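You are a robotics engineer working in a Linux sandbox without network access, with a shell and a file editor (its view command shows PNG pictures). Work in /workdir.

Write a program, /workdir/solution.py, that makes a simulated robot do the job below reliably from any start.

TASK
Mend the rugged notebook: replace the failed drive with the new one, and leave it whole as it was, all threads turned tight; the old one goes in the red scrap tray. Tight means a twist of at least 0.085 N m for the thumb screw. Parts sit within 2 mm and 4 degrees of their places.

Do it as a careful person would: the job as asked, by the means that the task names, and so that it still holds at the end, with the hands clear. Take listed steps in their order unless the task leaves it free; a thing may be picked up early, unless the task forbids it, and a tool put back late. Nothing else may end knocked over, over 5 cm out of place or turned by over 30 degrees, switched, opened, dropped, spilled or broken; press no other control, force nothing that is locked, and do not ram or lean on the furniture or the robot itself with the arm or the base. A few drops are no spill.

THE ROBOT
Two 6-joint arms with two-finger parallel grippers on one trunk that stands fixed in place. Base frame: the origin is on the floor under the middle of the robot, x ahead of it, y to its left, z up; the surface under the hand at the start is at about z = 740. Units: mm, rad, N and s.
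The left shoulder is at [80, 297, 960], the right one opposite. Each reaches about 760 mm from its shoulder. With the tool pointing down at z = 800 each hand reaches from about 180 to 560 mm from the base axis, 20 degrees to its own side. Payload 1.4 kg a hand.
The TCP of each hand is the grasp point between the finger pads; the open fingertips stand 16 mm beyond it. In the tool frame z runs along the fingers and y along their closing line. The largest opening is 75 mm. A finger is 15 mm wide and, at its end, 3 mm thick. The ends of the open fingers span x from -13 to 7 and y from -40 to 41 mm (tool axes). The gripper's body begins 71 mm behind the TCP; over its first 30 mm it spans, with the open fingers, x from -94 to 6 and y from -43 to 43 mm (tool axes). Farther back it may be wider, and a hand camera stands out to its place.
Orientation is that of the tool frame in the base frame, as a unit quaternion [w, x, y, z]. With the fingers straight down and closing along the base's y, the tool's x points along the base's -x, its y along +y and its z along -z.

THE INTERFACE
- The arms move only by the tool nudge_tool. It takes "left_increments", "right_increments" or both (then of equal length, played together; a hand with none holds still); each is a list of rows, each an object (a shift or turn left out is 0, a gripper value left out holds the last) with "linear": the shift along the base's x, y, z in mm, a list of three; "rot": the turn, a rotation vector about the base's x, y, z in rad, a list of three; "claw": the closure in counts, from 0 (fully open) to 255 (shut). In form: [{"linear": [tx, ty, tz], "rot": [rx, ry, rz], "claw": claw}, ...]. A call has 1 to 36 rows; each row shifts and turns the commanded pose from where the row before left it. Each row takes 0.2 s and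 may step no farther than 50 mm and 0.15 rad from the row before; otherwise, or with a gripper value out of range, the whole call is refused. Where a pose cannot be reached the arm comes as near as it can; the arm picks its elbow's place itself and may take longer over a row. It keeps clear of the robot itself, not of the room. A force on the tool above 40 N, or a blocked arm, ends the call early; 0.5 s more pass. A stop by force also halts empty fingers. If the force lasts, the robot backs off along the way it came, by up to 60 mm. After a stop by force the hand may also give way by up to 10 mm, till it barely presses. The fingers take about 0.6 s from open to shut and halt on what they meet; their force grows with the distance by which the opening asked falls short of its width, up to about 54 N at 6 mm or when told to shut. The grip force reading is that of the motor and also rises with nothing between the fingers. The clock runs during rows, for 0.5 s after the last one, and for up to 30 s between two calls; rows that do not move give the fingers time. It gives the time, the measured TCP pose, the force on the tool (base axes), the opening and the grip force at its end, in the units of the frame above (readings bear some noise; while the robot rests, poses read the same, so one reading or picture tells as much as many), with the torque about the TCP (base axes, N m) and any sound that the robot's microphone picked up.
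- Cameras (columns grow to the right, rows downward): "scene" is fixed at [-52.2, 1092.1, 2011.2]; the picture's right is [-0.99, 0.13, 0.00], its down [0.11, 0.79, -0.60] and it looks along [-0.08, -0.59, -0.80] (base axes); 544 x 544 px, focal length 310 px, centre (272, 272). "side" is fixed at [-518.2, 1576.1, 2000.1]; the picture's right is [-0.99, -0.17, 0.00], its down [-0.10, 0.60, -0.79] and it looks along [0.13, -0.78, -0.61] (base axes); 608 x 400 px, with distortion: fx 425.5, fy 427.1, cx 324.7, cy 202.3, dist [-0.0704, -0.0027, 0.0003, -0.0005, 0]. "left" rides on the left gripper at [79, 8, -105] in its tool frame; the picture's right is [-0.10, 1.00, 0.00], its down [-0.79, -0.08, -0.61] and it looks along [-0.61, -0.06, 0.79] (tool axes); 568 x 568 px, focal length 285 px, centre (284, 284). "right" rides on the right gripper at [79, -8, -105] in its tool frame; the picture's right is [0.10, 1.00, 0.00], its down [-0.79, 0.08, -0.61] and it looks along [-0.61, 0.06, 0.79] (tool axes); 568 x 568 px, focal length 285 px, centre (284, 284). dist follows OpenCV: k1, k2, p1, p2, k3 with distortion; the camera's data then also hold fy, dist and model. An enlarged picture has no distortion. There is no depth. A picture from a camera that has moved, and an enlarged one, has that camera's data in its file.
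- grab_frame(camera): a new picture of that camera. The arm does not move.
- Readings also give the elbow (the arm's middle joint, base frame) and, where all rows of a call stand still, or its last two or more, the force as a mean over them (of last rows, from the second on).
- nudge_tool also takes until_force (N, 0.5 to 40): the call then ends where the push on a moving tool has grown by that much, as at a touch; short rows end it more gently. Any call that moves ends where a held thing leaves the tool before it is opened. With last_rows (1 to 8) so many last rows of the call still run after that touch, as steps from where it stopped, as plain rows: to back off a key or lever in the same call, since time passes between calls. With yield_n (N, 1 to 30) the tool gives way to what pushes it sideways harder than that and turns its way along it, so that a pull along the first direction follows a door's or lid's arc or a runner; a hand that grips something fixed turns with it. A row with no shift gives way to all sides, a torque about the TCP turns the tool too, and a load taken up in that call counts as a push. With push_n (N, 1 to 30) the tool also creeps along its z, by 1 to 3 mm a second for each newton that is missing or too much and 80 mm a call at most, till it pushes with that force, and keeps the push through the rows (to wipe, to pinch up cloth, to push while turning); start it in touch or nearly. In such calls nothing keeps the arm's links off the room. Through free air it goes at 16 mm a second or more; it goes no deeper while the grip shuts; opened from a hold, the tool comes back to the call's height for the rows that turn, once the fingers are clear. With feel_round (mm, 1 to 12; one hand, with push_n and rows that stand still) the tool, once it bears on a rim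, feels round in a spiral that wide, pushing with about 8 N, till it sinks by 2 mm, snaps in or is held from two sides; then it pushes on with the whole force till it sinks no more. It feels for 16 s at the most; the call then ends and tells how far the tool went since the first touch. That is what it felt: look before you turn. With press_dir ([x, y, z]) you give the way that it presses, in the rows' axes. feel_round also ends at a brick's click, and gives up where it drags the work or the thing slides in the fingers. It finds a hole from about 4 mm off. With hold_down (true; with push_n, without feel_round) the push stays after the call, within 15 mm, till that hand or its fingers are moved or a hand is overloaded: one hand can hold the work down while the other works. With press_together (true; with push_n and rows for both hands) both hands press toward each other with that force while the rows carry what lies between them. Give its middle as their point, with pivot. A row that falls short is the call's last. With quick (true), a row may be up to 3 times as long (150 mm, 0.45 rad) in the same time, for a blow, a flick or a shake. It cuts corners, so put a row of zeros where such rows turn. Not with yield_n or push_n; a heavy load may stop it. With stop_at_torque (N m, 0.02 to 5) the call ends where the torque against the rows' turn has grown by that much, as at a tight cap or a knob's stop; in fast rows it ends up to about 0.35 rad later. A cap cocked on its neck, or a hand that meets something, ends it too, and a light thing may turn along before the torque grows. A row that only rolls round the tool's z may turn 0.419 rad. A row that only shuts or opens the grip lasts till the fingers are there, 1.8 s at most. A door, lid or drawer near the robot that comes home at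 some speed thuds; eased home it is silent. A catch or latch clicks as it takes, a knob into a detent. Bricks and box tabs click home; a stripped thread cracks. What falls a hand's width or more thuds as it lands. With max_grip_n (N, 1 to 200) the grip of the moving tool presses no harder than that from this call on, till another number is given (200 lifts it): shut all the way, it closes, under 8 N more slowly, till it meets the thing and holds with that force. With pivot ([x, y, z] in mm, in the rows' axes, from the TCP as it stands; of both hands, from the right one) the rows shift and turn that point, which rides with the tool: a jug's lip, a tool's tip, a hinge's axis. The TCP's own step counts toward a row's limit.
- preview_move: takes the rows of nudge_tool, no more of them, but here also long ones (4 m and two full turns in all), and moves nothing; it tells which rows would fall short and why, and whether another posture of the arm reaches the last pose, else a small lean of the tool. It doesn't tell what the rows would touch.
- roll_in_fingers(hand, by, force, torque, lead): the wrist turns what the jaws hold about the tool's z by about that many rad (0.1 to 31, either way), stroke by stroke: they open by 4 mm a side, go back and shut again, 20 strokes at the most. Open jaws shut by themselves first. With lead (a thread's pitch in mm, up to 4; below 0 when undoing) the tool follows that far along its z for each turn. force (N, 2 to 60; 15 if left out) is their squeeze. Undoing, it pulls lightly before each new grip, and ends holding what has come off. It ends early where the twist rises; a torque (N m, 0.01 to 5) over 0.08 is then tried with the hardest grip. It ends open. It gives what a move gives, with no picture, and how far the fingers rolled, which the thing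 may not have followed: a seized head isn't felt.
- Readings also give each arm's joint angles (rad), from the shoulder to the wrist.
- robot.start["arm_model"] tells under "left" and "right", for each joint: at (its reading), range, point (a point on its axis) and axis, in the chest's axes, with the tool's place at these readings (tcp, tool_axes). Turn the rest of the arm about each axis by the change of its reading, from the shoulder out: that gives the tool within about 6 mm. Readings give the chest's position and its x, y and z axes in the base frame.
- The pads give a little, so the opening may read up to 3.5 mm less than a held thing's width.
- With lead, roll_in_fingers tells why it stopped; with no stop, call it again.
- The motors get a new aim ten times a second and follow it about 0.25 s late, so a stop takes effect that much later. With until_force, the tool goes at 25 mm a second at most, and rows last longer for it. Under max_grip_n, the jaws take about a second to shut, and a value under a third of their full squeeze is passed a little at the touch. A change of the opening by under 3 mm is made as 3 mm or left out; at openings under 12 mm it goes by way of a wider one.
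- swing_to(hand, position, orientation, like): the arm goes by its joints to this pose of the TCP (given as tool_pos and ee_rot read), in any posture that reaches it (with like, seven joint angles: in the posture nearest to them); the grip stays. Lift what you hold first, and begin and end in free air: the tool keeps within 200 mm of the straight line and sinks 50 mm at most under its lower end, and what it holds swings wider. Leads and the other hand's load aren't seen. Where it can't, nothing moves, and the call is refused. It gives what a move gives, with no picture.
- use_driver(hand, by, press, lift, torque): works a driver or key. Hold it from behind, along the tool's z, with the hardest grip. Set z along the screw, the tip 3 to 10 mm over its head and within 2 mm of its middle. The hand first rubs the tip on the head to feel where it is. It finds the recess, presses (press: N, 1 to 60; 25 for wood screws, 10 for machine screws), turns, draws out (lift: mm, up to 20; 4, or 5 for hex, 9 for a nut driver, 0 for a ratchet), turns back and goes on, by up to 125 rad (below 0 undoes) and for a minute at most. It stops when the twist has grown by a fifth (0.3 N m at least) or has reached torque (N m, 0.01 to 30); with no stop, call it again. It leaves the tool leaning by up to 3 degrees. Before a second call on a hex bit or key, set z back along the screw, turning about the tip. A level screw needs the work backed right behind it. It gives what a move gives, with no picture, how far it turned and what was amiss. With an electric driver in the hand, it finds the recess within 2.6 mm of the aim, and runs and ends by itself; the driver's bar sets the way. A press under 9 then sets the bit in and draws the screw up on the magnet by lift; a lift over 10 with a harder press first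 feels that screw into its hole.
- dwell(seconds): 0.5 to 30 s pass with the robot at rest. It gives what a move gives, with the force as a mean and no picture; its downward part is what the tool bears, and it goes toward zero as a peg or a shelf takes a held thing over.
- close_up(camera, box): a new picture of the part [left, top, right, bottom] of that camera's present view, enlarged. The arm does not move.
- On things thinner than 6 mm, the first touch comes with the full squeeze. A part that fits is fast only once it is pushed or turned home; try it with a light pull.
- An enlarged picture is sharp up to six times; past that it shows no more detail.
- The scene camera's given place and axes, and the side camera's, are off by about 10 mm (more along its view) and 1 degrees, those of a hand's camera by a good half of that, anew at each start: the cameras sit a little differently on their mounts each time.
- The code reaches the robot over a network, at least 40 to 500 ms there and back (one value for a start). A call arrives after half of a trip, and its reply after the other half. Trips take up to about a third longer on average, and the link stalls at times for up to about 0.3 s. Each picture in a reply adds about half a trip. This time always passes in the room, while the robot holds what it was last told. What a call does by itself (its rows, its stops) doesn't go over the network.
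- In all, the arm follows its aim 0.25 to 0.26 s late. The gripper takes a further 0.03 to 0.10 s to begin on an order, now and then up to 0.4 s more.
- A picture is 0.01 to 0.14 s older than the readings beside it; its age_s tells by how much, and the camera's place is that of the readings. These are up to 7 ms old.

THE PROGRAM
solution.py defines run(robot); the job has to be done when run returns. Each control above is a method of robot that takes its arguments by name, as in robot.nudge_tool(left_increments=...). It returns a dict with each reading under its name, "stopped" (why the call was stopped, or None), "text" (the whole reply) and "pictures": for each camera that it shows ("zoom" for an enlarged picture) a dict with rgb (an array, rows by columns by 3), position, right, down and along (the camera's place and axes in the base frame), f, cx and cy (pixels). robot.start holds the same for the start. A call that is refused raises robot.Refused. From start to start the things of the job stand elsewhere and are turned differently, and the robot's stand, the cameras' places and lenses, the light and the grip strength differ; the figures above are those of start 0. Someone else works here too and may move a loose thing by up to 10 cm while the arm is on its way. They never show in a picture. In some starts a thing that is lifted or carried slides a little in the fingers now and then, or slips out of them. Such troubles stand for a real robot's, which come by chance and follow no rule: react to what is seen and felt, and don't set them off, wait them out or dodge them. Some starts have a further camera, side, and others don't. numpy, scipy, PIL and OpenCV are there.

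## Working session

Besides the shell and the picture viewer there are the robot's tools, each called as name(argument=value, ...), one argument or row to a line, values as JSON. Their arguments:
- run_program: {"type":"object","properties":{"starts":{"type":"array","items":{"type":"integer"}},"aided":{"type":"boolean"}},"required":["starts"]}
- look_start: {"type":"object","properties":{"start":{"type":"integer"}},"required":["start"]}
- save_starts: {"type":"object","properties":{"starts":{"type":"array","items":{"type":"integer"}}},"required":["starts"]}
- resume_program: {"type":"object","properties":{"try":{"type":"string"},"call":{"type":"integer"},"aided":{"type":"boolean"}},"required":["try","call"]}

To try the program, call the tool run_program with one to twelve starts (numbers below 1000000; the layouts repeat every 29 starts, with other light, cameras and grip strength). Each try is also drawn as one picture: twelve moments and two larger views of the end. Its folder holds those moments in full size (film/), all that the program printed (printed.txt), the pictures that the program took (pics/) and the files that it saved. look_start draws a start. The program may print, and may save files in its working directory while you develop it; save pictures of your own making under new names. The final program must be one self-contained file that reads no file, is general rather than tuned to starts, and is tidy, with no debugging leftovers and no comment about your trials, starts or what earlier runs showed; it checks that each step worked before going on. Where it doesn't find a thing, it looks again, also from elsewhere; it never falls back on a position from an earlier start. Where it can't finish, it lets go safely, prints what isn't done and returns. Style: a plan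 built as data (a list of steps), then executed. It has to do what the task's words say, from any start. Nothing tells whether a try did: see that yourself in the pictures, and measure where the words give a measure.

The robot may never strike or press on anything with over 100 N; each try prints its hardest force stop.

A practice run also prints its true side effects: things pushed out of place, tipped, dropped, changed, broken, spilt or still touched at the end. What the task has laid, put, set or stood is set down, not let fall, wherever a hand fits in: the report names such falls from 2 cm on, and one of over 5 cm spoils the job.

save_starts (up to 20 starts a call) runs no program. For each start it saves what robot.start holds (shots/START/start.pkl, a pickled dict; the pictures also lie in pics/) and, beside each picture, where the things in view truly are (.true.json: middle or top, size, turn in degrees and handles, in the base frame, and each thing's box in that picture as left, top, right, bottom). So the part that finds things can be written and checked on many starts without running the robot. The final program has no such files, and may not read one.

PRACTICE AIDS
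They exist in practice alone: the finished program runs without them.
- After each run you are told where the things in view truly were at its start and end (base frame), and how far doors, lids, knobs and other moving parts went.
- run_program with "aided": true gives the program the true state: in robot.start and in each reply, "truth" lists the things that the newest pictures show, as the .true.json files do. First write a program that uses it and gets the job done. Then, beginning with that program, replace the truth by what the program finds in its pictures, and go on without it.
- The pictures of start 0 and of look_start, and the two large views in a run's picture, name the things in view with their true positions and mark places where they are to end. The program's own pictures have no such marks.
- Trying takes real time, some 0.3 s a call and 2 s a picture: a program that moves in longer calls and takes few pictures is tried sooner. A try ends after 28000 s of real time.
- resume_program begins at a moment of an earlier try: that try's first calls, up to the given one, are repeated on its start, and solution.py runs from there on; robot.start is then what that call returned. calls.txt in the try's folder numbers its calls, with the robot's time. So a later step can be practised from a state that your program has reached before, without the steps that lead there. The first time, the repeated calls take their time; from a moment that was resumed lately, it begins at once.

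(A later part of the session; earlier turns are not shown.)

```bash
cd /workdir; cat > summ.py <<'E'
import json,glob,pickle
for i in range(29):
    T={}
    for f in glob.glob(f'shots/{i}/pics/*.true.json'):
        for t in json.load(open(f))['things']:
            if 'centre' in t: T[(t['name'],tuple(t['centre']))]=t
    s=pickle.load(open(f'shots/{i}/start.pkl','rb'))
    print('==',i,s['left_tool_pos'],s['right_tool_pos'],s['chest position'],list(s['pictures']), [round(p['f']) for p in s['pictures'].values()])
    for (n,c),t in sorted(T.items()):
        print('   ',n,c,t['size'],t['yaw'],t['foot_top_z'])
E
python3 summ.py | grep -v -E "thumb nut|cooler|beeper" | head -330
```

```text
== 0 [304.6, 252.6, 971.2] [317.0, -100.3, 971.9] [0.0, -0.0, 960.1] ['scene', 'right', 'left', 'side'] [310, 285, 285, 426]
    clip-in battery (473.0, 215.0, 782.0) [210.0, 72.0, 28.0] -90.0 [768.0, 796.0]
    drive (396.0, -91.0, 750.0) [100.0, 70.0, 20.0] -44.0 [740.0, 760.0]
    parts block (405.0, -385.0, 746.0) [184.0, 92.0, 12.0] -90.0 [740.0, 752.0]
    red scrap tray (639.0, -67.0, 752.0) [150.0, 110.0, 25.0] -78.0 [740.0, 765.0]
    rugged notebook (535.0, 215.0, 771.0) [294.0, 218.0, 50.0] -90.0 [746.0, 796.0]
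    screw block (510.0, -50.0, 748.0) [120.0, 40.0, 16.0] -90.0 [740.0, 756.0]
    service cover (561.0, 215.0, 789.0) [236.0, 122.0, 13.0] -90.0 [783.0, 796.0]
    thumb screw (611.0, 127.0, 786.0) [14.0, 14.0, 17.0] -90.0 [778.0, 795.0]
    thumb screw (611.0, 303.0, 786.0) [14.0, 14.0, 17.0] -90.0 [778.0, 795.0]
== 1 [299.8, 147.5, 1002.6] [263.8, -80.8, 1022.5] [0.1, -0.1, 959.9] ['scene', 'right', 'left', 'side'] [333, 285, 285, 392]
    clip-in battery (373.0, 165.0, 782.0) [210.0, 72.0, 28.0] -90.0 [768.0, 796.0]
    drive (290.0, -130.0, 750.0) [100.0, 70.0, 20.0] -110.0 [740.0, 760.0]
    notebook leaflet (678.0, 206.0, 873.0) [420.0, 193.0, 265.0] -90.0 [740.0, 1005.0]
    red scrap tray (548.0, -148.0, 752.0) [150.0, 110.0, 25.0] -107.0 [740.0, 765.0]
    rugged notebook (435.0, 165.0, 771.0) [294.0, 218.0, 50.0] -90.0 [746.0, 796.0]
    screw block (410.0, -100.0, 748.0) [120.0, 40.0, 16.0] -90.0 [740.0, 756.0]
    service cover (461.0, 165.0, 789.0) [236.0, 122.0, 13.0] -90.0 [783.0, 796.0]
    thumb screw (511.0, 77.0, 786.0) [14.0, 14.0, 17.0] -90.0 [778.0, 795.0]
    thumb screw (511.0, 253.0, 786.0) [14.0, 14.0, 17.0] -90.0 [778.0, 795.0]
== 2 [261.3, 464.1, 970.8] [315.9, -103.5, 972.0] [-0.1, -0.0, 959.9] ['scene', 'right', 'left', 'side'] [403, 285, 285, 372]
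    blue precision screwdriver (372.0, 645.0, 747.0) [17.0, 15.0, 104.0] 4.0 [736.0, 758.0]
    clip-in battery (423.0, 115.0, 782.0) [210.0, 72.0, 28.0] -90.0 [768.0, 796.0]
    drive (334.0, -162.0, 750.0) [100.0, 70.0, 20.0] -56.0 [740.0, 760.0]
    green precision screwdriver (319.0, 780.0, 747.0) [17.0, 15.0, 104.0] -5.0 [736.0, 758.0]
    orange precision screwdriver (378.0, 780.0, 747.0) [17.0, 15.0, 104.0] 177.0 [736.0, 758.0]
    red precision screwdriver (422.0, 645.0, 747.0) [17.0, 15.0, 104.0] 4.0 [736.0, 758.0]
    red scrap tray (559.0, -190.0, 752.0) [150.0, 110.0, 25.0] -90.0 [740.0, 765.0]
    rugged notebook (485.0, 115.0, 771.0) [294.0, 218.0, 50.0] -90.0 [746.0, 796.0]
    screw block (460.0, -150.0, 748.0) [120.0, 40.0, 16.0] -90.0 [740.0, 756.0]
    service cover (511.0, 115.0, 789.0) [236.0, 122.0, 13.0] -90.0 [783.0, 796.0]
    thumb screw (561.0, 27.0, 786.0) [14.0, 14.0, 17.0] -90.0 [778.0, 795.0]
    thumb screw (561.0, 203.0, 786.0) [14.0, 14.0, 17.0] -90.0 [778.0, 795.0]
    white precision screwdriver (330.0, 645.0, 747.0) [17.0, 15.0, 104.0] -178.0 [736.0, 758.0]
    yellow precision screwdriver (471.0, 645.0, 747.0) [17.0, 15.0, 104.0] 2.0 [736.0, 758.0]
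== 3 [343.2, 195.6, 972.7] [310.4, -119.4, 971.8] [0.1, 0.1, 959.8] ['scene', 'right', 'left', 'side'] [463, 285, 285, 346]
    clip-in battery (423.0, 165.0, 782.0) [210.0, 72.0, 28.0] -90.0 [768.0, 796.0]
    drive (346.0, -85.0, 750.0) [100.0, 70.0, 20.0] -114.0 [740.0, 760.0]
    notebook leaflet (724.0, 187.0, 873.0) [420.0, 193.0, 265.0] -89.0 [740.0, 1005.0]
    parts block (355.0, -435.0, 746.0) [184.0, 92.0, 12.0] -90.0 [740.0, 752.0]
    red scrap tray (561.0, -163.0, 752.0) [150.0, 110.0, 25.0] -86.0 [740.0, 765.0]
    rugged notebook (485.0, 165.0, 771.0) [294.0, 218.0, 50.0] -90.0 [746.0, 796.0]
    screw block (460.0, -100.0, 748.0) [120.0, 40.0, 16.0] -90.0 [740.0, 756.0]
    service cover (511.0, 165.0, 789.0) [236.0, 122.0, 13.0] -90.0 [783.0, 796.0]
    thumb screw (561.0, 77.0, 786.0) [14.0, 14.0, 17.0] -90.0 [778.0, 795.0]
    thumb screw (561.0, 253.0, 786.0) [14.0, 14.0, 17.0] -90.0 [778.0, 795.0]
== 4 [224.3, 495.5, 1013.6] [269.5, -34.3, 972.0] [0.0, -0.0, 960.1] ['scene', 'right', 'left', 'side'] [336, 285, 285, 514]
    blue precision screwdriver (422.0, 745.0, 747.0) [17.0, 15.0, 104.0] 4.0 [736.0, 758.0]
    clip-in battery (473.0, 215.0, 782.0) [210.0, 72.0, 28.0] -90.0 [768.0, 796.0]
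    drive (376.0, -40.0, 750.0) [100.0, 70.0, 20.0] 77.0 [740.0, 760.0]
    parts block (405.0, -385.0, 746.0) [184.0, 92.0, 12.0] -90.0 [740.0, 752.0]
    red precision screwdriver (472.0, 745.0, 747.0) [17.0, 15.0, 104.0] 4.0 [736.0, 758.0]
    rugged notebook (535.0, 215.0, 771.0) [294.0, 218.0, 50.0] -90.0 [746.0, 796.0]
    screw block (510.0, -50.0, 748.0) [120.0, 40.0, 16.0] -90.0 [740.0, 756.0]
    service cover (561.0, 215.0, 789.0) [236.0, 122.0, 13.0] -90.0 [783.0, 796.0]
    white precision screwdriver (380.0, 745.0, 747.0) [17.0, 15.0, 104.0] -178.0 [736.0, 758.0]
== 5 [362.5, 252.9, 972.0] [259.1, -89.9, 1021.8] [0.1, 0.0, 959.9] ['scene', 'right', 'left', 'side'] [302, 285, 285, 355]
    clip-in battery (373.0, 165.0, 782.0) [210.0, 72.0, 28.0] -90.0 [768.0, 796.0]
    drive (295.0, -132.0, 750.0) [100.0, 70.0, 20.0] 125.0 [740.0, 760.0]
    notebook leaflet (679.0, 224.0, 873.0) [420.0, 193.0, 265.0] -91.0 [740.0, 1005.0]
    parts block (305.0, -435.0, 746.0) [184.0, 92.0, 12.0] -90.0 [740.0, 752.0]
    red scrap tray (585.0, -131.0, 752.0) [150.0, 110.0, 25.0] -91.0 [740.0, 765.0]
    rugged notebook (435.0, 165.0, 771.0) [294.0, 218.0, 50.0] -90.0 [746.0, 796.0]
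    screw block (410.0, -100.0, 748.0) [120.0, 40.0, 16.0] -90.0 [740.0, 756.0]
    service cover (461.0, 165.0, 789.0) [236.0, 122.0, 13.0] -90.0 [783.0, 796.0]
    thumb screw (511.0, 77.0, 786.0) [14.0, 14.0, 17.0] -90.0 [778.0, 795.0]
    thumb screw (511.0, 253.0, 786.0) [14.0, 14.0, 17.0] -90.0 [778.0, 795.0]
== 6 [297.2, 149.9, 971.6] [255.4, -96.1, 1006.5] [-0.0, -0.2, 960.0] ['scene', 'right', 'left', 'side'] [296, 285, 285, 530]
    clip-in battery (373.0, 165.0, 782.0) [210.0, 72.0, 28.0] -90.0 [768.0, 796.0]
    drive (299.0, -145.0, 750.0) [100.0, 70.0, 20.0] 43.0 [740.0, 760.0]
    notebook leaflet (687.0, 177.0, 873.0) [420.0, 193.0, 265.0] -91.0 [740.0, 1005.0]
    parts block (305.0, -435.0, 746.0) [184.0, 92.0, 12.0] -90.0 [740.0, 752.0]
    red scrap tray (515.0, -141.0, 752.0) [150.0, 110.0, 25.0] -90.0 [740.0, 765.0]
    rugged notebook (435.0, 165.0, 771.0) [294.0, 218.0, 50.0] -90.0 [746.0, 796.0]
    screw block (410.0, -100.0, 748.0) [120.0, 40.0, 16.0] -90.0 [740.0, 756.0]
    service cover (461.0, 165.0, 789.0) [236.0, 122.0, 13.0] -90.0 [783.0, 796.0]
    thumb screw (511.0, 77.0, 786.0) [14.0, 14.0, 17.0] -90.0 [778.0, 795.0]
    thumb screw (511.0, 253.0, 786.0) [14.0, 14.0, 17.0] -90.0 [778.0, 795.0]
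== 7 [331.3, 212.6, 970.7] [262.6, -67.4, 971.5] [-0.1, 0.1, 960.0] ['scene', 'right', 'left', 'side'] [337, 285, 285, 362]
    clip-in battery (373.0, 165.0, 782.0) [210.0, 72.0, 28.0] -90.0 [768.0, 796.0]
    drive (293.0, -140.0, 750.0) [100.0, 70.0, 20.0] -137.0 [740.0, 760.0]
    notebook leaflet (688.0, 113.0, 873.0) [420.0, 193.0, 265.0] -91.0 [740.0, 1005.0]
    parts block (305.0, -435.0, 746.0) [184.0, 92.0, 12.0] -90.0 [740.0, 752.0]
    red scrap tray (523.0, -141.0, 752.0) [150.0, 110.0, 25.0] -91.0 [740.0, 765.0]
    rugged notebook (435.0, 165.0, 771.0) [294.0, 218.0, 50.0] -90.0 [746.0, 796.0]
    screw block (410.0, -100.0, 748.0) [120.0, 40.0, 16.0] -90.0 [740.0, 756.0]
    service cover (461.0, 165.0, 789.0) [236.0, 122.0, 13.0] -90.0 [783.0, 796.0]
    thumb screw (511.0, 77.0, 786.0) [14.0, 14.0, 17.0] -90.0 [778.0, 795.0]
    thumb screw (511.0, 253.0, 786.0) [14.0, 14.0, 17.0] -90.0 [778.0, 795.0]
== 8 [246.2, 483.4, 1012.5] [269.2, -67.8, 1004.7] [0.2, 0.0, 960.0] ['scene', 'right', 'left', 'side'] [453, 285, 285, 354]
    blue precision screwdriver (322.0, 695.0, 747.0) [17.0, 15.0, 104.0] 4.0 [736.0, 758.0]
    clip-in battery (373.0, 165.0, 782.0) [210.0, 72.0, 28.0] -90.0 [768.0, 796.0]
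    drive (288.0, -136.0, 750.0) [100.0, 70.0, 20.0] -50.0 [740.0, 760.0]
    red precision screwdriver (372.0, 695.0, 747.0) [17.0, 15.0, 104.0] 4.0 [736.0, 758.0]
    red scrap tray (505.0, -156.0, 752.0) [150.0, 110.0, 25.0] -87.0 [740.0, 765.0]
    rugged notebook (435.0, 165.0, 771.0) [294.0, 218.0, 50.0] -90.0 [746.0, 796.0]
    screw block (410.0, -100.0, 748.0) [120.0, 40.0, 16.0] -90.0 [740.0, 756.0]
    service cover (461.0, 165.0, 789.0) [236.0, 122.0, 13.0] -90.0 [783.0, 796.0]
    thumb screw (511.0, 77.0, 786.0) [14.0, 14.0, 17.0] -90.0 [778.0, 795.0]
    thumb screw (511.0, 253.0, 786.0) [14.0, 14.0, 17.0] -90.0 [778.0, 795.0]
    white precision screwdriver (280.0, 695.0, 747.0) [17.0, 15.0, 104.0] -178.0 [736.0, 758.0]
    yellow precision screwdriver (421.0, 695.0, 747.0) [17.0, 15.0, 104.0] 2.0 [736.0, 758.0]
== 9 [260.7, 467.8, 970.7] [255.7, -100.4, 1020.1] [0.1, -0.2, 959.9] ['scene', 'right', 'left', 'side'] [317, 285, 285, 394]
    black precision screwdriver (419.0, 781.0, 747.0) [17.0, 15.0, 104.0] -5.0 [736.0, 758.0]
    blue precision screwdriver (372.0, 645.0, 747.0) [17.0, 15.0, 104.0] 4.0 [736.0, 758.0]
    clip-in battery (423.0, 115.0, 782.0) [210.0, 72.0, 28.0] -90.0 [768.0, 796.0]
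    drive (347.0, -133.0, 750.0) [100.0, 70.0, 20.0] -144.0 [740.0, 760.0]
    green precision screwdriver (319.0, 781.0, 747.0) [17.0, 15.0, 104.0] -5.0 [736.0, 758.0]
    orange precision screwdriver (378.0, 780.0, 747.0) [17.0, 15.0, 104.0] 177.0 [736.0, 758.0]
    red precision screwdriver (422.0, 645.0, 747.0) [17.0, 15.0, 104.0] 4.0 [736.0, 758.0]
    red scrap tray (563.0, -167.0, 752.0) [150.0, 110.0, 25.0] -93.0 [740.0, 765.0]
    rugged notebook (485.0, 115.0, 771.0) [294.0, 218.0, 50.0] -90.0 [746.0, 796.0]
    screw block (460.0, -150.0, 748.0) [120.0, 40.0, 16.0] -90.0 [740.0, 756.0]
    service cover (511.0, 115.0, 789.0) [236.0, 122.0, 13.0] -90.0 [783.0, 796.0]
    thumb screw (561.0, 27.0, 786.0) [14.0, 14.0, 17.0] -90.0 [778.0, 795.0]
    white precision screwdriver (330.0, 645.0, 747.0) [17.0, 15.0, 104.0] -178.0 [736.0, 758.0]
    yellow precision screwdriver (471.0, 645.0, 747.0) [17.0, 15.0, 104.0] 2.0 [736.0, 758.0]
== 10 [278.4, 188.0, 1022.0] [269.1, -64.8, 1002.2] [0.0, -0.1, 960.0] ['scene', 'right', 'left', 'side'] [288, 285, 285, 433]
    clip-in battery (373.0, 165.0, 782.0) [210.0, 72.0, 28.0] -90.0 [768.0, 796.0]
    drive (294.0, -178.0, 750.0) [100.0, 70.0, 20.0] 24.0 [740.0, 760.0]
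    notebook leaflet (688.0, 204.0, 873.0) [420.0, 193.0, 265.0] -90.0 [740.0, 1005.0]
    red scrap tray (564.0, -108.0, 752.0) [150.0, 110.0, 25.0] -93.0 [740.0, 765.0]
    rugged notebook (435.0, 165.0, 771.0) [294.0, 218.0, 50.0] -90.0 [746.0, 796.0]
    screw block (410.0, -100.0, 748.0) [120.0, 40.0, 16.0] -90.0 [740.0, 756.0]
    service cover (461.0, 165.0, 789.0) [236.0, 122.0, 13.0] -90.0 [783.0, 796.0]
    thumb screw (511.0, 77.0, 786.0) [14.0, 14.0, 17.0] -90.0 [778.0, 795.0]
    thumb screw (511.0, 253.0, 786.0) [14.0, 14.0, 17.0] -90.0 [778.0, 795.0]
== 11 [225.9, 501.3, 971.7] [269.4, -39.0, 972.0] [-0.0, -0.1, 960.1] ['scene', 'right', 'left', 'side'] [354, 285, 285, 446]
    blue precision screwdriver (372.0, 745.0, 747.0) [17.0, 15.0, 104.0] 4.0 [736.0, 758.0]
    clip-in battery (423.0, 215.0, 782.0) [210.0, 72.0, 28.0] -90.0 [768.0, 796.0]
    drive (354.0, -87.0, 750.0) [100.0, 70.0, 20.0] 37.0 [740.0, 760.0]
    red precision screwdriver (422.0, 745.0, 747.0) [17.0, 15.0, 104.0] 4.0 [736.0, 758.0]
    red scrap tray (578.0, -58.0, 752.0) [150.0, 110.0, 25.0] -100.0 [740.0, 765.0]
    rugged notebook (485.0, 215.0, 771.0) [294.0, 218.0, 50.0] -90.0 [746.0, 796.0]
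    screw block (460.0, -50.0, 748.0) [120.0, 40.0, 16.0] -90.0 [740.0, 756.0]
    service cover (511.0, 215.0, 789.0) [236.0, 122.0, 13.0] -90.0 [783.0, 796.0]
    thumb screw (561.0, 303.0, 786.0) [14.0, 14.0, 17.0] -90.0 [778.0, 795.0]
    white precision screwdriver (330.0, 745.0, 747.0) [17.0, 15.0, 104.0] -178.0 [736.0, 758.0]
    yellow precision screwdriver (471.0, 745.0, 747.0) [17.0, 15.0, 104.0] 2.0 [736.0, 758.0]
== 12 [263.9, 461.0, 971.4] [296.5, -155.4, 971.4] [-0.0, 0.0, 960.0] ['scene', 'right', 'left', 'side'] [351, 285, 285, 474]
    blue precision screwdriver (372.0, 645.0, 747.0) [17.0, 15.0, 104.0] 4.0 [736.0, 758.0]
    clip-in battery (423.0, 115.0, 782.0) [210.0, 72.0, 28.0] -90.0 [768.0, 796.0]
    drive (347.0, -211.0, 750.0) [100.0, 70.0, 20.0] -155.0 [740.0, 760.0]
    red precision screwdriver (422.0, 645.0, 747.0) [17.0, 15.0, 104.0] 4.0 [736.0, 758.0]
    red scrap tray (567.0, -201.0, 752.0) [150.0, 110.0, 25.0] -76.0 [740.0, 765.0]
    screw block (460.0, -150.0, 748.0) [120.0, 40.0, 16.0] -90.0 [740.0, 756.0]
    service cover (511.0, 115.0, 789.0) [236.0, 122.0, 13.0] -90.0 [783.0, 796.0]
    thumb screw (561.0, 27.0, 786.0) [14.0, 14.0, 17.0] -90.0 [778.0, 795.0]
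    thumb screw (561.0, 203.0, 786.0) [14.0, 14.0, 17.0] -90.0 [778.0, 795.0]
    white precision screwdriver (330.0, 645.0, 747.0) [17.0, 15.0, 104.0] -178.0 [736.0, 758.0]
    yellow precision screwdriver (471.0, 645.0, 747.0) [17.0, 15.0, 104.0] 2.0 [736.0, 758.0]
== 13 [306.2, 250.6, 996.6] [265.4, -67.0, 996.8] [-0.1, 0.0, 960.3] ['scene', 'right', 'left', 'side'] [343, 285, 285, 388]
    clip-in battery (323.0, 215.0, 782.0) [210.0, 72.0, 28.0] -90.0 [768.0, 796.0]
    drive (237.0, -125.0, 750.0) [100.0, 70.0, 20.0] 110.0 [740.0, 760.0]
    notebook leaflet (616.0, 317.0, 873.0) [420.0, 193.0, 265.0] -90.0 [740.0, 1005.0]
    parts block (255.0, -385.0, 746.0) [184.0, 92.0, 12.0] -90.0 [740.0, 752.0]
    red scrap tray (474.0, -65.0, 752.0) [150.0, 110.0, 25.0] -86.0 [740.0, 765.0]
    rugged notebook (385.0, 215.0, 771.0) [294.0, 218.0, 50.0] -90.0 [746.0, 796.0]
    screw block (360.0, -50.0, 748.0) [120.0, 40.0, 16.0] -90.0 [740.0, 756.0]
    service cover (411.0, 215.0, 789.0) [236.0, 122.0, 13.0] -90.0 [783.0, 796.0]
    thumb screw (461.0, 127.0, 786.0) [14.0, 14.0, 17.0] -90.0 [778.0, 795.0]
    thumb screw (461.0, 303.0, 786.0) [14.0, 14.0, 17.0] -90.0 [778.0, 795.0]
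== 14 [333.9, 214.6, 971.9] [266.1, -64.9, 971.4] [-0.0, 0.2, 959.9] ['scene', 'right', 'left', 'side'] [311, 285, 285, 395]
    clip-in battery (373.0, 165.0, 782.0) [210.0, 72.0, 28.0] -90.0 [768.0, 796.0]
    drive (293.0, -130.0, 750.0) [100.0, 70.0, 20.0] 171.0 [740.0, 760.0]
    notebook leaflet (683.0, 187.0, 873.0) [420.0, 193.0, 265.0] -90.0 [740.0, 1005.0]
    parts block (305.0, -435.0, 746.0) [184.0, 92.0, 12.0] -90.0 [740.0, 752.0]
    red scrap tray (568.0, -120.0, 752.0) [150.0, 110.0, 25.0] -101.0 [740.0, 765.0]
    rugged notebook (435.0, 165.0, 771.0) [294.0, 218.0, 50.0] -90.0 [746.0, 796.0]
    screw block (410.0, -100.0, 748.0) [120.0, 40.0, 16.0] -90.0 [740.0, 756.0]
    service cover (461.0, 165.0, 789.0) [236.0, 122.0, 13.0] -90.0 [783.0, 796.0]
    thumb screw (511.0, 253.0, 786.0) [14.0, 14.0, 17.0] -90.0 [778.0, 795.0]
== 15 [353.7, 239.6, 972.6] [267.0, -52.7, 971.9] [0.1, 0.0, 960.1] ['scene', 'right', 'left', 'side'] [339, 285, 285, 347]
    clip-in battery (423.0, 215.0, 782.0) [210.0, 72.0, 28.0] -90.0 [768.0, 796.0]
    drive (348.0, -54.0, 750.0) [100.0, 70.0, 20.0] -130.0 [740.0, 760.0]
    notebook leaflet (735.0, 240.0, 873.0) [420.0, 193.0, 265.0] -91.0 [740.0, 1005.0]
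    parts block (355.0, -385.0, 746.0) [184.0, 92.0, 12.0] -90.0 [740.0, 752.0]
    red scrap tray (577.0, -106.0, 752.0) [150.0, 110.0, 25.0] -86.0 [740.0, 765.0]
    rugged notebook (485.0, 215.0, 771.0) [294.0, 218.0, 50.0] -90.0 [746.0, 796.0]
    screw block (460.0, -50.0, 748.0) [120.0, 40.0, 16.0] -90.0 [740.0, 756.0]
    service cover (511.0, 215.0, 789.0) [236.0, 122.0, 13.0] -90.0 [783.0, 796.0]
    thumb screw (561.0, 303.0, 786.0) [14.0, 14.0, 17.0] -90.0 [778.0, 795.0]
== 16 [261.8, 467.3, 970.4] [313.3, -119.4, 972.7] [0.0, 0.1, 960.0] ['scene', 'right', 'left', 'side'] [420, 285, 285, 391]
    blue precision screwdriver (372.0, 645.0, 747.0) [17.0, 15.0, 104.0] 4.0 [736.0, 758.0]
    clip-in battery (423.0, 115.0, 782.0) [210.0, 72.0, 28.0] -90.0 [768.0, 796.0]
    drive (377.0, -146.0, 750.0) [100.0, 70.0, 20.0] -95.0 [740.0, 760.0]
    green precision screwdriver (319.0, 780.0, 747.0) [17.0, 15.0, 104.0] -5.0 [736.0, 758.0]
    red precision screwdriver (422.0, 645.0, 747.0) [17.0, 15.0, 104.0] 4.0 [736.0, 758.0]
    red scrap tray (599.0, -180.0, 752.0) [150.0, 110.0, 25.0] -88.0 [740.0, 765.0]
    rugged notebook (485.0, 115.0, 771.0) [294.0, 218.0, 50.0] -90.0 [746.0, 796.0]
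    screw block (460.0, -150.0, 748.0) [120.0, 40.0, 16.0] -90.0 [740.0, 756.0]
    service cover (511.0, 115.0, 789.0) [236.0, 122.0, 13.0] -90.0 [783.0, 796.0]
    thumb screw (561.0, 27.0, 786.0) [14.0, 14.0, 17.0] -90.0 [778.0, 795.0]
    thumb screw (561.0, 203.0, 786.0) [14.0, 14.0, 17.0] -90.0 [778.0, 795.0]
    white precision screwdriver (330.0, 645.0, 747.0) [17.0, 15.0, 104.0] -178.0 [736.0, 758.0]
    yellow precision screwdriver (471.0, 645.0, 747.0) [17.0, 15.0, 104.0] 2.0 [736.0, 758.0]
== 17 [319.0, 235.9, 1030.4] [267.3, -59.6, 1006.4] [0.1, -0.0, 959.9] ['scene', 'right', 'left', 'side'] [295, 285, 285, 394]
    clip-in battery (473.0, 215.0, 782.0) [210.0, 72.0, 28.0] -90.0 [768.0, 796.0]
    drive (395.0, -127.0, 750.0) [100.0, 70.0, 20.0] -45.0 [740.0, 760.0]
    parts block (405.0, -385.0, 746.0) [184.0, 92.0, 12.0] -90.0 [740.0, 752.0]
    rugged notebook (535.0, 215.0, 771.0) [294.0, 218.0, 50.0] -90.0 [746.0, 796.0]
    screw block (510.0, -50.0, 748.0) [120.0, 40.0, 16.0] -90.0 [740.0, 756.0]
    service cover (561.0, 215.0, 789.0) [236.0, 122.0, 13.0] -90.0 [783.0, 796.0]
    thumb screw (611.0, 127.0, 786.0) [14.0, 14.0, 17.0] -90.0 [778.0, 795.0]
    thumb screw (611.0, 303.0, 786.0) [14.0, 14.0, 17.0] -90.0 [778.0, 795.0]
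== 18 [326.2, 219.8, 971.4] [252.4, -103.3, 1022.6] [0.2, 0.0, 960.1] ['scene', 'right', 'left', 'side'] [345, 285, 285, 343]
    clip-in battery (373.0, 165.0, 782.0) [210.0, 72.0, 28.0] -90.0 [768.0, 796.0]
    drive (301.0, -136.0, 750.0) [100.0, 70.0, 20.0] 11.0 [740.0, 760.0]
    notebook leaflet (690.0, 168.0, 873.0) [420.0, 193.0, 265.0] -91.0 [740.0, 1005.0]
    parts block (305.0, -435.0, 746.0) [184.0, 92.0, 12.0] -90.0 [740.0, 752.0]
    red scrap tray (516.0, -148.0, 752.0) [150.0, 110.0, 25.0] -93.0 [740.0, 765.0]
    rugged notebook (435.0, 165.0, 771.0) [294.0, 218.0, 50.0] -90.0 [746.0, 796.0]
    screw block (410.0, -100.0, 748.0) [120.0, 40.0, 16.0] -90.0 [740.0, 756.0]
    service cover (461.0, 165.0, 789.0) [236.0, 122.0, 13.0] -90.0 [783.0, 796.0]
    thumb screw (511.0, 77.0, 786.0) [14.0, 14.0, 17.0] -90.0 [778.0, 795.0]
    thumb screw (511.0, 253.0, 786.0) [14.0, 14.0, 17.0] -90.0 [778.0, 795.0]
== 19 [263.8, 463.0, 970.6] [305.9, -137.7, 972.6] [0.1, -0.1, 960.1] ['scene', 'right', 'left', 'side'] [448, 285, 285, 466]
    blue precision screwdriver (372.0, 645.0, 747.0) [17.0, 15.0, 104.0] 4.0 [736.0, 758.0]
    clip-in battery (423.0, 115.0, 782.0) [210.0, 72.0, 28.0] -90.0 [768.0, 796.0]
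    drive (329.0, -221.0, 750.0) [100.0, 70.0, 20.0] 6.0 [740.0, 760.0]
    green precision screwdriver (319.0, 780.0, 747.0) [17.0, 15.0, 104.0] -5.0 [736.0, 758.0]
    red precision screwdriver (422.0, 645.0, 747.0) [17.0, 15.0, 104.0] 4.0 [736.0, 758.0]
    red scrap tray (560.0, -173.0, 752.0) [150.0, 110.0, 25.0] -89.0 [740.0, 765.0]
    rugged notebook (485.0, 115.0, 771.0) [294.0, 218.0, 50.0] -90.0 [746.0, 796.0]
    screw block (460.0, -150.0, 748.0) [120.0, 40.0, 16.0] -90.0 [740.0, 756.0]
    service cover (511.0, 115.0, 789.0) [236.0, 122.0, 13.0] -90.0 [783.0, 796.0]
    thumb screw (561.0, 27.0, 786.0) [14.0, 14.0, 17.0] -90.0 [778.0, 795.0]
    thumb screw (561.0, 203.0, 786.0) [14.0, 14.0, 17.0] -90.0 [778.0, 795.0]
    white precision screwdriver (330.0, 645.0, 747.0) [17.0, 15.0, 104.0] -178.0 [736.0, 758.0]
    yellow precision screwdriver (471.0, 645.0, 747.0) [17.0, 15.0, 104.0] 2.0 [736.0, 758.0]
== 20 [263.0, 461.9, 1026.7] [304.8, -135.2, 972.2] [-0.1, 0.0, 959.9] ['scene', 'right', 'left', 'side'] [378, 285, 285, 375]
    blue precision screwdriver (372.0, 645.0, 747.0) [17.0, 15.0, 104.0] 4.0 [736.0, 758.0]
    clip-in battery (423.0, 115.0, 782.0) [210.0, 72.0, 28.0] -90.0 [768.0, 796.0]
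    drive (352.0, -198.0, 750.0) [100.0, 70.0, 20.0] 106.0 [740.0, 760.0]
    red precision screwdriver (422.0, 645.0, 747.0) [17.0, 15.0, 104.0] 4.0 [736.0, 758.0]
    rugged notebook (485.0, 115.0, 771.0) [294.0, 218.0, 50.0] -90.0 [746.0, 796.0]
    screw block (460.0, -150.0, 748.0) [120.0, 40.0, 16.0] -90.0 [740.0, 756.0]
    service cover (511.0, 115.0, 789.0) [236.0, 122.0, 13.0] -90.0 [783.0, 796.0]
    thumb screw (561.0, 27.0, 786.0) [14.0, 14.0, 17.0] -90.0 [778.0, 795.0]
    thumb screw (561.0, 203.0, 786.0) [14.0, 14.0, 17.0] -90.0 [778.0, 795.0]
    white precision screwdriver (330.0, 645.0, 747.0) [17.0, 15.0, 104.0] -178.0 [736.0, 758.0]
    yellow precision screwdriver (471.0, 645.0, 747.0) [17.0, 15.0, 104.0] 2.0 [736.0, 758.0]
== 21 [261.4, 466.6, 970.2] [252.8, -100.7, 1021.8] [0.1, 0.1, 960.0] ['scene', 'right', 'left', 'side'] [311, 285, 285, 524]
    black precision screwdriver (419.0, 780.0, 747.0) [17.0, 15.0, 104.0] -5.0 [736.0, 758.0]
    blue precision screwdriver (372.0, 645.0, 747.0) [17.0, 15.0, 104.0] 4.0 [736.0, 758.0]
    clip-in battery (423.0, 115.0, 782.0) [210.0, 72.0, 28.0] -90.0 [768.0, 796.0]
    drive (326.0, -132.0, 750.0) [100.0, 70.0, 20.0] 58.0 [740.0, 760.0]
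    green precision screwdriver (319.0, 780.0, 747.0) [17.0, 15.0, 104.0] -5.0 [736.0, 758.0]
    orange precision screwdriver (378.0, 780.0, 747.0) [17.0, 15.0, 104.0] 177.0 [736.0, 758.0]
    red precision screwdriver (422.0, 645.0, 747.0) [17.0, 15.0, 104.0] 4.0 [736.0, 758.0]
    rugged notebook (485.0, 115.0, 771.0) [294.0, 218.0, 50.0] -90.0 [746.0, 796.0]
    screw block (460.0, -150.0, 748.0) [120.0, 40.0, 16.0] -90.0 [740.0, 756.0]
    service cover (511.0, 115.0, 789.0) [236.0, 122.0, 13.0] -90.0 [783.0, 796.0]
    thumb screw (561.0, 27.0, 786.0) [14.0, 14.0, 17.0] -90.0 [778.0, 795.0]
    white precision screwdriver (330.0, 645.0, 747.0) [17.0, 15.0, 104.0] -178.0 [736.0, 758.0]
    yellow precision screwdriver (471.0, 645.0, 747.0) [17.0, 15.0, 104.0] 2.0 [736.0, 758.0]
== 22 [240.1, 489.0, 970.3] [269.9, -50.1, 971.5] [-0.0, -0.1, 960.0] ['scene', 'right', 'left', 'side'] [334, 285, 285, 423]
    blue precision screwdriver (322.0, 695.0, 747.0) [17.0, 15.0, 104.0] 4.0 [736.0, 758.0]
    clip-in battery (373.0, 165.0, 782.0) [210.0, 72.0, 28.0] -90.0 [768.0, 796.0]
    drive (302.0, -78.0, 750.0) [100.0, 70.0, 20.0] -25.0 [740.0, 760.0]
    green precision screwdriver (269.0, 831.0, 747.0) [17.0, 15.0, 104.0] -5.0 [736.0, 758.0]
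    red precision screwdriver (372.0, 695.0, 747.0) [17.0, 15.0, 104.0] 4.0 [736.0, 758.0]
    red scrap tray (560.0, -120.0, 752.0) [150.0, 110.0, 25.0] -93.0 [740.0, 765.0]
    rugged notebook (435.0, 165.0, 771.0) [294.0, 218.0, 50.0] -90.0 [746.0, 796.0]
    screw block (410.0, -100.0, 748.0) [120.0, 40.0, 16.0] -90.0 [740.0, 756.0]
    service cover (461.0, 165.0, 789.0) [236.0, 122.0, 13.0] -90.0 [783.0, 796.0]
    thumb screw (511.0, 77.0, 786.0) [14.0, 14.0, 17.0] -90.0 [778.0, 795.0]
    thumb screw (511.0, 253.0, 786.0) [14.0, 14.0, 17.0] -90.0 [778.0, 795.0]
    white precision screwdriver (280.0, 695.0, 747.0) [17.0, 15.0, 104.0] -178.0 [736.0, 758.0]
    yellow precision screwdriver (421.0, 695.0, 747.0) [17.0, 15.0, 104.0] 2.0 [736.0, 758.0]
== 23 [241.9, 488.5, 1007.2] [267.4, -59.4, 971.1] [0.1, -0.1, 959.8] ['scene', 'right', 'left', 'side'] [324, 285, 285, 389]
    blue precision screwdriver (322.0, 695.0, 747.0) [17.0, 15.0, 104.0] 4.0 [736.0, 758.0]
    clip-in battery (373.0, 165.0, 782.0) [210.0, 72.0, 28.0] -90.0 [768.0, 796.0]
    drive (306.0, -73.0, 750.0) [100.0, 70.0, 20.0] 133.0 [740.0, 760.0]
    red precision screwdriver (372.0, 695.0, 747.0) [17.0, 15.0, 104.0] 4.0 [736.0, 758.0]
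    red scrap tray (567.0, -141.0, 752.0) [150.0, 110.0, 25.0] -89.0 [740.0, 765.0]
    rugged notebook (435.0, 165.0, 771.0) [294.0, 218.0, 50.0] -90.0 [746.0, 796.0]
    screw block (410.0, -100.0, 748.0) [120.0, 40.0, 16.0] -90.0 [740.0, 756.0]
    service cover (461.0, 165.0, 789.0) [236.0, 122.0, 13.0] -90.0 [783.0, 796.0]
    thumb screw (511.0, 77.0, 786.0) [14.0, 14.0, 17.0] -90.0 [778.0, 795.0]
    thumb screw (511.0, 253.0, 786.0) [14.0, 14.0, 17.0] -90.0 [778.0, 795.0]
    white precision screwdriver (280.0, 695.0, 747.0) [17.0, 15.0, 104.0] -178.0 [736.0, 758.0]
    yellow precision screwdriver (421.0, 695.0, 747.0) [17.0, 15.0, 104.0] 2.0 [736.0, 758.0]
== 24 [301.7, 146.2, 972.1] [305.1, -133.6, 972.0] [0.2, 0.1, 960.1] ['scene', 'right', 'left', 'side'] [414, 285, 285, 336]
    clip-in battery (423.0, 115.0, 782.0) [210.0, 72.0, 28.0] -90.0 [768.0, 796.0]
    drive (364.0, -168.0, 750.0) [100.0, 70.0, 20.0] 123.0 [740.0, 760.0]
    parts block (355.0, -485.0, 746.0) [184.0, 92.0, 12.0] -90.0 [740.0, 752.0]
    red scrap tray (565.0, -175.0, 752.0) [150.0, 110.0, 25.0] -96.0 [740.0, 765.0]
    rugged notebook (485.0, 115.0, 771.0) [294.0, 218.0, 50.0] -90.0 [746.0, 796.0]
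    screw block (460.0, -150.0, 748.0) [120.0, 40.0, 16.0] -90.0 [740.0, 756.0]
    service cover (511.0, 115.0, 789.0) [236.0, 122.0, 13.0] -90.0 [783.0, 796.0]
    thumb screw (561.0, 27.0, 786.0) [14.0, 14.0, 17.0] -90.0 [778.0, 795.0]
    thumb screw (561.0, 203.0, 786.0) [14.0, 14.0, 17.0] -90.0 [778.0, 795.0]
== 25 [262.1, 464.1, 970.6] [312.7, -123.7, 971.6] [0.1, -0.1, 960.0] ['scene', 'right', 'left', 'side'] [330, 285, 285, 376]
    blue precision screwdriver (372.0, 645.0, 747.0) [17.0, 15.0, 104.0] 4.0 [736.0, 758.0]
    clip-in battery (423.0, 115.0, 782.0) [210.0, 72.0, 28.0] -90.0 [768.0, 796.0]
    drive (360.0, -158.0, 750.0) [100.0, 70.0, 20.0] -99.0 [740.0, 760.0]
    green precision screwdriver (319.0, 780.0, 747.0) [17.0, 15.0, 104.0] -5.0 [736.0, 758.0]
    red precision screwdriver (422.0, 645.0, 747.0) [17.0, 15.0, 104.0] 4.0 [736.0, 758.0]
    red scrap tray (565.0, -200.0, 752.0) [150.0, 110.0, 25.0] -98.0 [740.0, 765.0]
    rugged notebook (485.0, 115.0, 771.0) [294.0, 218.0, 50.0] -90.0 [746.0, 796.0]
    screw block (460.0, -150.0, 748.0) [120.0, 40.0, 16.0] -90.0 [740.0, 756.0]
    service cover (511.0, 115.0, 789.0) [236.0, 122.0, 13.0] -90.0 [783.0, 796.0]
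    thumb screw (561.0, 27.0, 786.0) [14.0, 14.0, 17.0] -90.0 [778.0, 795.0]
    thumb screw (561.0, 203.0, 786.0) [14.0, 14.0, 17.0] -90.0 [778.0, 795.0]
    white precision screwdriver (330.0, 645.0, 747.0) [17.0, 15.0, 104.0] -178.0 [736.0, 758.0]
    yellow precision screwdriver (471.0, 645.0, 747.0) [17.0, 15.0, 104.0] 2.0 [736.0, 758.0]
== 26 [338.8, 199.6, 971.2] [267.7, -59.7, 971.7] [0.0, -0.1, 959.9] ['scene', 'right', 'left', 'side'] [411, 285, 285, 329]
    clip-in battery (373.0, 165.0, 782.0) [210.0, 72.0, 28.0] -90.0 [768.0, 796.0]
    drive (326.0, -104.0, 750.0) [100.0, 70.0, 20.0] -100.0 [740.0, 760.0]
    notebook leaflet (684.0, 165.0, 873.0) [420.0, 193.0, 265.0] -90.0 [740.0, 1005.0]
    parts block (305.0, -435.0, 746.0) [184.0, 92.0, 12.0] -90.0 [740.0, 752.0]
    red scrap tray (546.0, -146.0, 752.0) [150.0, 110.0, 25.0] -84.0 [740.0, 765.0]
    rugged notebook (435.0, 165.0, 771.0) [294.0, 218.0, 50.0] -90.0 [746.0, 796.0]
    screw block (410.0, -100.0, 748.0) [120.0, 40.0, 16.0] -90.0 [740.0, 756.0]
    service cover (461.0, 165.0, 789.0) [236.0, 122.0, 13.0] -90.0 [783.0, 796.0]
    thumb screw (511.0, 253.0, 786.0) [14.0, 14.0, 17.0] -90.0 [778.0, 795.0]
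== 27 [342.6, 194.6, 971.6] [314.8, -109.1, 971.8] [-0.0, -0.2, 960.0] ['scene', 'right', 'left', 'side'] [544, 285, 285, 346]
    clip-in battery (373.0, 165.0, 782.0) [210.0, 72.0, 28.0] -90.0 [768.0, 796.0]
    drive (297.0, -69.0, 750.0) [100.0, 70.0, 20.0] 143.0 [740.0, 760.0]
    mainboard (485.0, -445.0, 769.0) [226.0, 186.0, 30.0] -90.0 [754.0, 784.0]
    notebook leaflet (690.0, 177.0, 873.0) [420.0, 193.0, 265.0] -91.0 [740.0, 1005.0]
    parts block (305.0, -435.0, 746.0) [184.0, 92.0, 12.0] -90.0 [740.0, 752.0]
    red scrap tray (509.0, -157.0, 752.0) [150.0, 110.0, 25.0] -84.0 [740.0, 765.0]
    rugged notebook (435.0, 165.0, 771.0) [294.0, 218.0, 50.0] -90.0 [746.0, 796.0]
    screw block (410.0, -100.0, 748.0) [120.0, 40.0, 16.0] -90.0 [740.0, 756.0]
    service cover (461.0, 165.0, 789.0) [236.0, 122.0, 13.0] -90.0 [783.0, 796.0]
    thumb screw (511.0, 253.0, 786.0) [14.0, 14.0, 17.0] -90.0 [778.0, 795.0]
== 28 [261.1, 463.0, 990.5] [297.4, -155.4, 971.6] [0.1, -0.2, 960.0] ['scene', 'right', 'left', 'side'] [350, 285, 285, 482]
    blue precision screwdriver (372.0, 645.0, 747.0) [17.0, 15.0, 104.0] 4.0 [736.0, 758.0]
```

```bash
cd /workdir; cat > solution.py <<'E'
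import numpy as np, json
from scipy.spatial.transform import Rotation as Ro
def Rq(q): return Ro.from_quat([q[1],q[2],q[3],q[0]])
DOWN=Rq([0,0,1,0])
def run(robot):
    s=robot.start
    print(json.dumps(s.get('truth'))[:3000])
    cmd={h:[np.array(s[h+'_tool_pos']),Rq(s[h+'_ee_rot'])] for h in('left','right')}
    def move(h,p,R,claw=None,n=None):
        p0,R0=cmd[h]; d=np.array(p)-p0; rv=(R*R0.inv()).as_rotvec()
        n=n or int(max(np.linalg.norm(d)/25,np.linalg.norm(rv)/0.1,1))+1
        rows=[{'linear':(d/n).tolist(),'rot':(rv/n).tolist()} for _ in range(n)]
        if claw is not None:
            for r in rows:r['claw']=claw
        r=robot.nudge_tool(**{h+'_increments':rows})
        cmd[h]=[np.array(p,float),R]
        print(r['text']); print(list(r), list(r['pictures']))
        return r
    move('left',[400,165,950],Ro.from_rotvec([0,-0.9,0])*DOWN)
    r=robot.grab_frame(camera='left'); print(r['text'],list(r))
    r=robot.close_up(camera='left',box=[100,50,468,400]); print(r['text'],list(r),{k:v for k,v in r['pictures']['zoom'].items() if k!='rgb'},r['pictures']['zoom']['rgb'].shape)
    move('left',[430,165,950],Ro.from_rotvec([0,-1.3,0])*DOWN)
    r=robot.grab_frame(camera='left')
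    for b in ([100,50,284,234],[284,50,468,234],[100,200,284,384],[284,200,468,384]):
        robot.close_up(camera='left',box=b)
    move('left',[450,165,900],Ro.from_rotvec([0,0.1,0])*DOWN)
    r=robot.grab_frame(camera='left')
    move('left',[520,165,900],Ro.from_rotvec([0,0.1,0])*DOWN)
    r=robot.grab_frame(camera='left')
    for b in ([0,50,284,334],[284,50,568,334]):
        robot.close_up(camera='left',box=b)
E
```

```text
(no output)
```

run_program(
  starts=[1],
  aided=true,
)

```text
start 1: the program ran to its end; ended at 10 s after 15 calls; force stops 0; side effects: none; picture: runs/003_start1/film.png
truly, at the start (base frame, mm): service cover middle [461.0, 165.0, 789.0], turned -90.0 degrees; drive middle [290.0, -130.0, 750.0], turned -110.0 degrees; clip-in battery middle [373.0, 165.0, 782.0], turned -90.0 degrees; thumb screw middle [511.0, 253.0, 786.0], turned -90.0 degrees; thumb screw middle [511.0, 77.0, 786.0], turned -90.0 degrees; red scrap tray top [548.0, -148.0, 744.0], turned -107.0 degrees; rugged notebook middle [435.0, 165.0, 771.0], turned -90.0 degrees; screw block middle [410.0, -100.0, 748.0], turned -90.0 degrees; steel thumb nut middle [281.0, -365.0, 757.0], turned 90.0 degrees; cooler clip middle [329.0, -365.0, 762.0], turned -90.0 degrees; red scrap tray middle [548.0, -148.0, 752.0], turned -107.0 degrees; notebook leaflet middle [678.0, 206.0, 873.0], turned -90.0 degrees; cooler clip middle [329.0, -410.0, 762.0], turned -90.0 degrees
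truly, at the end (base frame, mm): service cover middle [461.0, 165.0, 789.0], turned -90.0 degrees; drive middle [290.0, -130.0, 750.0], turned -110.0 degrees; clip-in battery middle [373.0, 165.0, 782.0], turned -90.0 degrees; thumb screw middle [511.0, 253.0, 786.0], turned -90.0 degrees; thumb screw middle [511.0, 77.0, 786.0], turned -90.0 degrees; red scrap tray top [548.0, -148.0, 744.0], turned -107.0 degrees; rugged notebook middle [435.0, 165.0, 771.0], turned -90.0 degrees; notebook leaflet middle [678.0, 206.0, 873.0], turned -90.0 degrees; screw block middle [410.0, -100.0, 748.0], turned -90.0 degrees; red scrap tray middle [548.0, -148.0, 752.0], turned -107.0 degrees; steel thumb nut middle [281.0, -365.0, 757.0], turned 90.0 degrees; cooler clip middle [329.0, -365.0, 762.0], turned -90.0 degrees; cooler clip middle [329.0, -410.0, 762.0], turned -90.0 degrees
.002]
left_contact_force: [-7.9, 2.3, -2.3]
left_torque: [0.03, -0.09, 0.01]
left_opening: 75.0
left_grasp_force: 0.2
left_joint angles: [0.293, 0.873, 0.0, 0.908, 1.449, 1.55, 0.298]
left_elbow: [273.1, 236.0, 1130.0]
right_tool_pos: [263.8, -80.9, 1022.5]
right_ee_rot: [0.01, -0.002, 1.0, 0.005]
right_contact_force: [0.3, -0.8, -0.1]
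right_torque: [0.01, 0.0, 0.03]
right_opening: 75.0
right_grasp_force: 0.1
right_joint angles: [0.726, 0.22, 0.0, 1.407, 1.492, 1.576, 0.723]
right_elbow: [117.9, -248.1, 1217.8]
left joints allow a turn about the tool's z of: [2.443, -1.745]
chest position: [0.1, -0.1, 959.9]
chest axes: [[1.0, 0.0, 0.0], [0.0, 1.0, 0.0], [0.0, 0.0, 1.0]]
['stopped', 'text', 'time_s', 'left_tool_pos', 'left_ee_rot', 'left_contact_force', 'left_torque', 'left_opening', 'left_grasp_force', 'left_joint angles', 'left_elbow', 'right_tool_pos', 'right_ee_rot', 'right_contact_force', 'right_torque', 'right_opening', 'right_grasp_force', 'right_joint angles', 'right_elbow', "left joints allow a turn about the tool's z of", 'chest position', 'chest axes', 'truth', 'pictures'] []
time_s: 9.8
left_tool_pos: [463.6, 163.8, 902.0]
left_ee_rot: [-0.044, -0.003, 0.999, 0.002]
left_contact_force: [-7.5, 1.5, -1.7]
left_torque: [0.04, -0.03, 0.08]
left_opening: 75.0
left_grasp_force: 0.1
left_joint angles: [0.288, 0.967, 0.0, 0.733, 1.525, 1.55, 0.291]
left_elbow: [288.1, 233.2, 1110.2]
left hand out of reach, approached as far as the arm can: row 1 (row 1: joint 4 at its end (1 is at the shoulder); short by 8.0 mm and 0.0 rad)
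right_tool_pos: [263.8, -80.9, 1022.5]
right_ee_rot: [0.01, -0.002, 1.0, 0.005]
right_contact_force: [-0.3, 0.0, -0.2]
right_torque: [-0.02, 0.05, 0.0]
right_opening: 75.0
right_grasp_force: 0.1
right_joint angles: [0.726, 0.22, 0.0, 1.407, 1.492, 1.576, 0.723]
right_elbow: [117.9, -248.1, 1217.8]
left joints allow a turn about the tool's z of: [2.443, -1.745]
chest position: [0.1, -0.1, 959.9]
chest axes: [[1.0, 0.0, 0.0], [0.0, 1.0, 0.0], [0.0, 0.0, 1.0]]
['stopped', 'text', 'time_s', 'left_tool_pos', 'left_ee_rot', 'left_contact_force', 'left_torque', 'left_opening', 'left_grasp_force', 'left_joint angles', 'left_elbow', 'left hand out of reach, approached as far as the arm can', 'right_tool_pos', 'right_ee_rot', 'right_contact_force', 'right_torque', 'right_opening', 'right_grasp_force', 'right_joint angles', 'right_elbow', "left joints allow a turn about the tool's z of", 'chest position', 'chest axes', 'truth', 'pictures'] []
```

```bash
cd /workdir; ls -R runs/003_start1; cat runs/003_start1/calls.txt | cut -c1-200; sed -n 2,60p runs/003_start1/printed.txt | cut -c1-300
```

```text
runs/003_start1:
calls.txt
film
film.png
pics
printed.txt
solution.py

runs/003_start1/film:
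00_0s.png
01_0s.png
02_5s.png
03_5s.png
04_5s.png
05_5s.png
06_10s.png
07_10s.png
08_10s.png
09_10s.png
10_10s.png
11_10s.png

runs/003_start1/pics:
000_left.json
000_left.png
000_right.json
000_right.png
000_scene.json
000_scene.png
000_side.json
000_side.png
002_left.json
002_left.png
003_zoom.json
003_zoom.png
005_left.json
005_left.png
006_zoom.json
006_zoom.png
007_zoom.json
007_zoom.png
008_zoom.json
008_zoom.png
009_zoom.json
009_zoom.png
012_left.json
012_left.png
014_left.json
014_left.png
015_zoom.json
015_zoom.png
016_zoom.json
016_zoom.png
1 2.6 s nudge_tool
2 2.7 s grab_frame
3 2.9 s close_up
4 4.4 s nudge_tool
5 4.5 s grab_frame
6 4.7 s close_up
7 4.8 s close_up
8 5.0 s close_up
9 5.1 s close_up
10 8.8 s nudge_tool
11 8.9 s grab_frame
12 9.8 s nudge_tool
13 9.9 s grab_frame
14 10.0 s close_up
15 10.2 s close_up
time_s: 2.6
left_tool_pos: [400.7, 163.8, 947.5]
left_ee_rot: [0.43, -0.002, 0.903, -0.003]
left_contact_force: [3.3, 0.5, 1.2]
left_torque: [0.01, 0.12, -0.06]
left_opening: 75.0
left_grasp_force: 0.0
left_joint angles: [0.515, -0.14, 0.0, 2.292, 0.169, 1.96, 0.349]
left_elbow: [44.9, 308.0, 1221.0]
right_tool_pos: [263.8, -80.9, 1022.5]
right_ee_rot: [0.01, -0.002, 1.0, 0.005]
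right_contact_force: [-0.7, 0.5, -0.8]
right_torque: [-0.02, -0.01, 0.01]
right_opening: 75.0
right_grasp_force: 0.1
right_joint angles: [0.726, 0.22, 0.0, 1.407, 1.492, 1.576, 0.723]
right_elbow: [117.9, -248.1, 1217.8]
left joints allow a turn about the tool's z of: [2.443, -1.745]
chest position: [0.1, -0.1, 959.9]
chest axes: [[1.0, 0.0, 0.0], [0.0, 1.0, 0.0], [0.0, 0.0, 1.0]]
['stopped', 'text', 'time_s', 'left_tool_pos', 'left_ee_rot', 'left_contact_force', 'left_torque', 'left_opening', 'left_grasp_force', 'left_joint angles', 'left_elbow', 'right_tool_pos', 'right_ee_rot', 'right_contact_force', 'right_torque', 'right_opening', 'right_grasp_force', 'right_joint angles
taken ['stopped', 'text', 'taken', 'truth', 'pictures']
1.54 times; it has an f, cx and cy of its own ['stopped', 'text', '1.54 times; it has an f, cx and cy of its own', 'truth', 'pictures'] {'position': array([268.3, 171.6, 952.3]), 'right': array([0.0604, 0.9956, 0.0723]), 'down': array([ 0.0199, -0.0736,  0.9971]), 'along': array([ 0.9979, -0.0588, -
time_s: 4.4
left_tool_pos: [432.2, 163.8, 953.5]
left_ee_rot: [0.605, -0.004, 0.796, -0.003]
left_contact_force: [0.3, 0.1, 2.4]
left_torque: [-0.06, 0.12, -0.04]
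left_opening: 75.0
left_grasp_force: 0.1
left_joint angles: [0.545, -0.091, 0.0, 2.588, -0.613, 2.094, 0.169]
left_elbow: [57.0, 301.9, 1223.0]
right_tool_pos: [263.8, -80.9, 1022.5]
right_ee_rot: [0.01, -0.002, 1.0, 0.005]
right_contact_force: [-0.9, 0.0, 0.1]
right_torque: [-0.02, 0.01, 0.03]
right_opening: 75.0
right_grasp_force: 0.0
right_joint angles: [0.726, 0.22, 0.0, 1.407, 1.492, 1.576, 0.723]
right_elbow: [117.9, -248.1, 1217.8]
left joints allow a turn about the tool's z of: [2.269, -1.92]
chest position: [0.1, -0.1, 959.9]
chest axes: [[1.0, 0.0, 0.0], [0.0, 1.0, 0.0], [0.0, 0.0, 1.0]]
['stopped', 'text', 'time_s', 'left_tool_pos', 'left_ee_rot', 'left_contact_force', 'left_torque', 'left_opening', 'left_grasp_force', 'left_joint angles', 'left_elbow', 'right_tool_pos', 'right_ee_rot', 'right_contact_force', 'right_torque', 'right_opening', 'right_grasp_force', 'right_joint angles
time_s: 8.8
left_tool_pos: [449.3, 164.8, 902.4]
left_ee_rot: [-0.045, -0.003, 0.999, 0.002]
left_contact_force: [-7.9, 2.3, -2.3]
left_torque: [0.03, -0.09, 0.01]
left_opening: 75.0
left_grasp_force: 0.2
left_joint angles: [0.293, 0.873, 0.0, 0.908, 1.449, 1.55, 0.298]
left_elbow: [273.1, 236.0, 1130.0]
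right_tool_pos: [263.8, -80.9, 1022.5]
right_ee_rot: [0.01, -0.002, 1.0, 0.005]
right_contact_force: [0.3, -0.8, -0.1]
right_torque: [0.01, 0.0, 0.03]
right_opening: 75.0
right_grasp_force: 0.1
```

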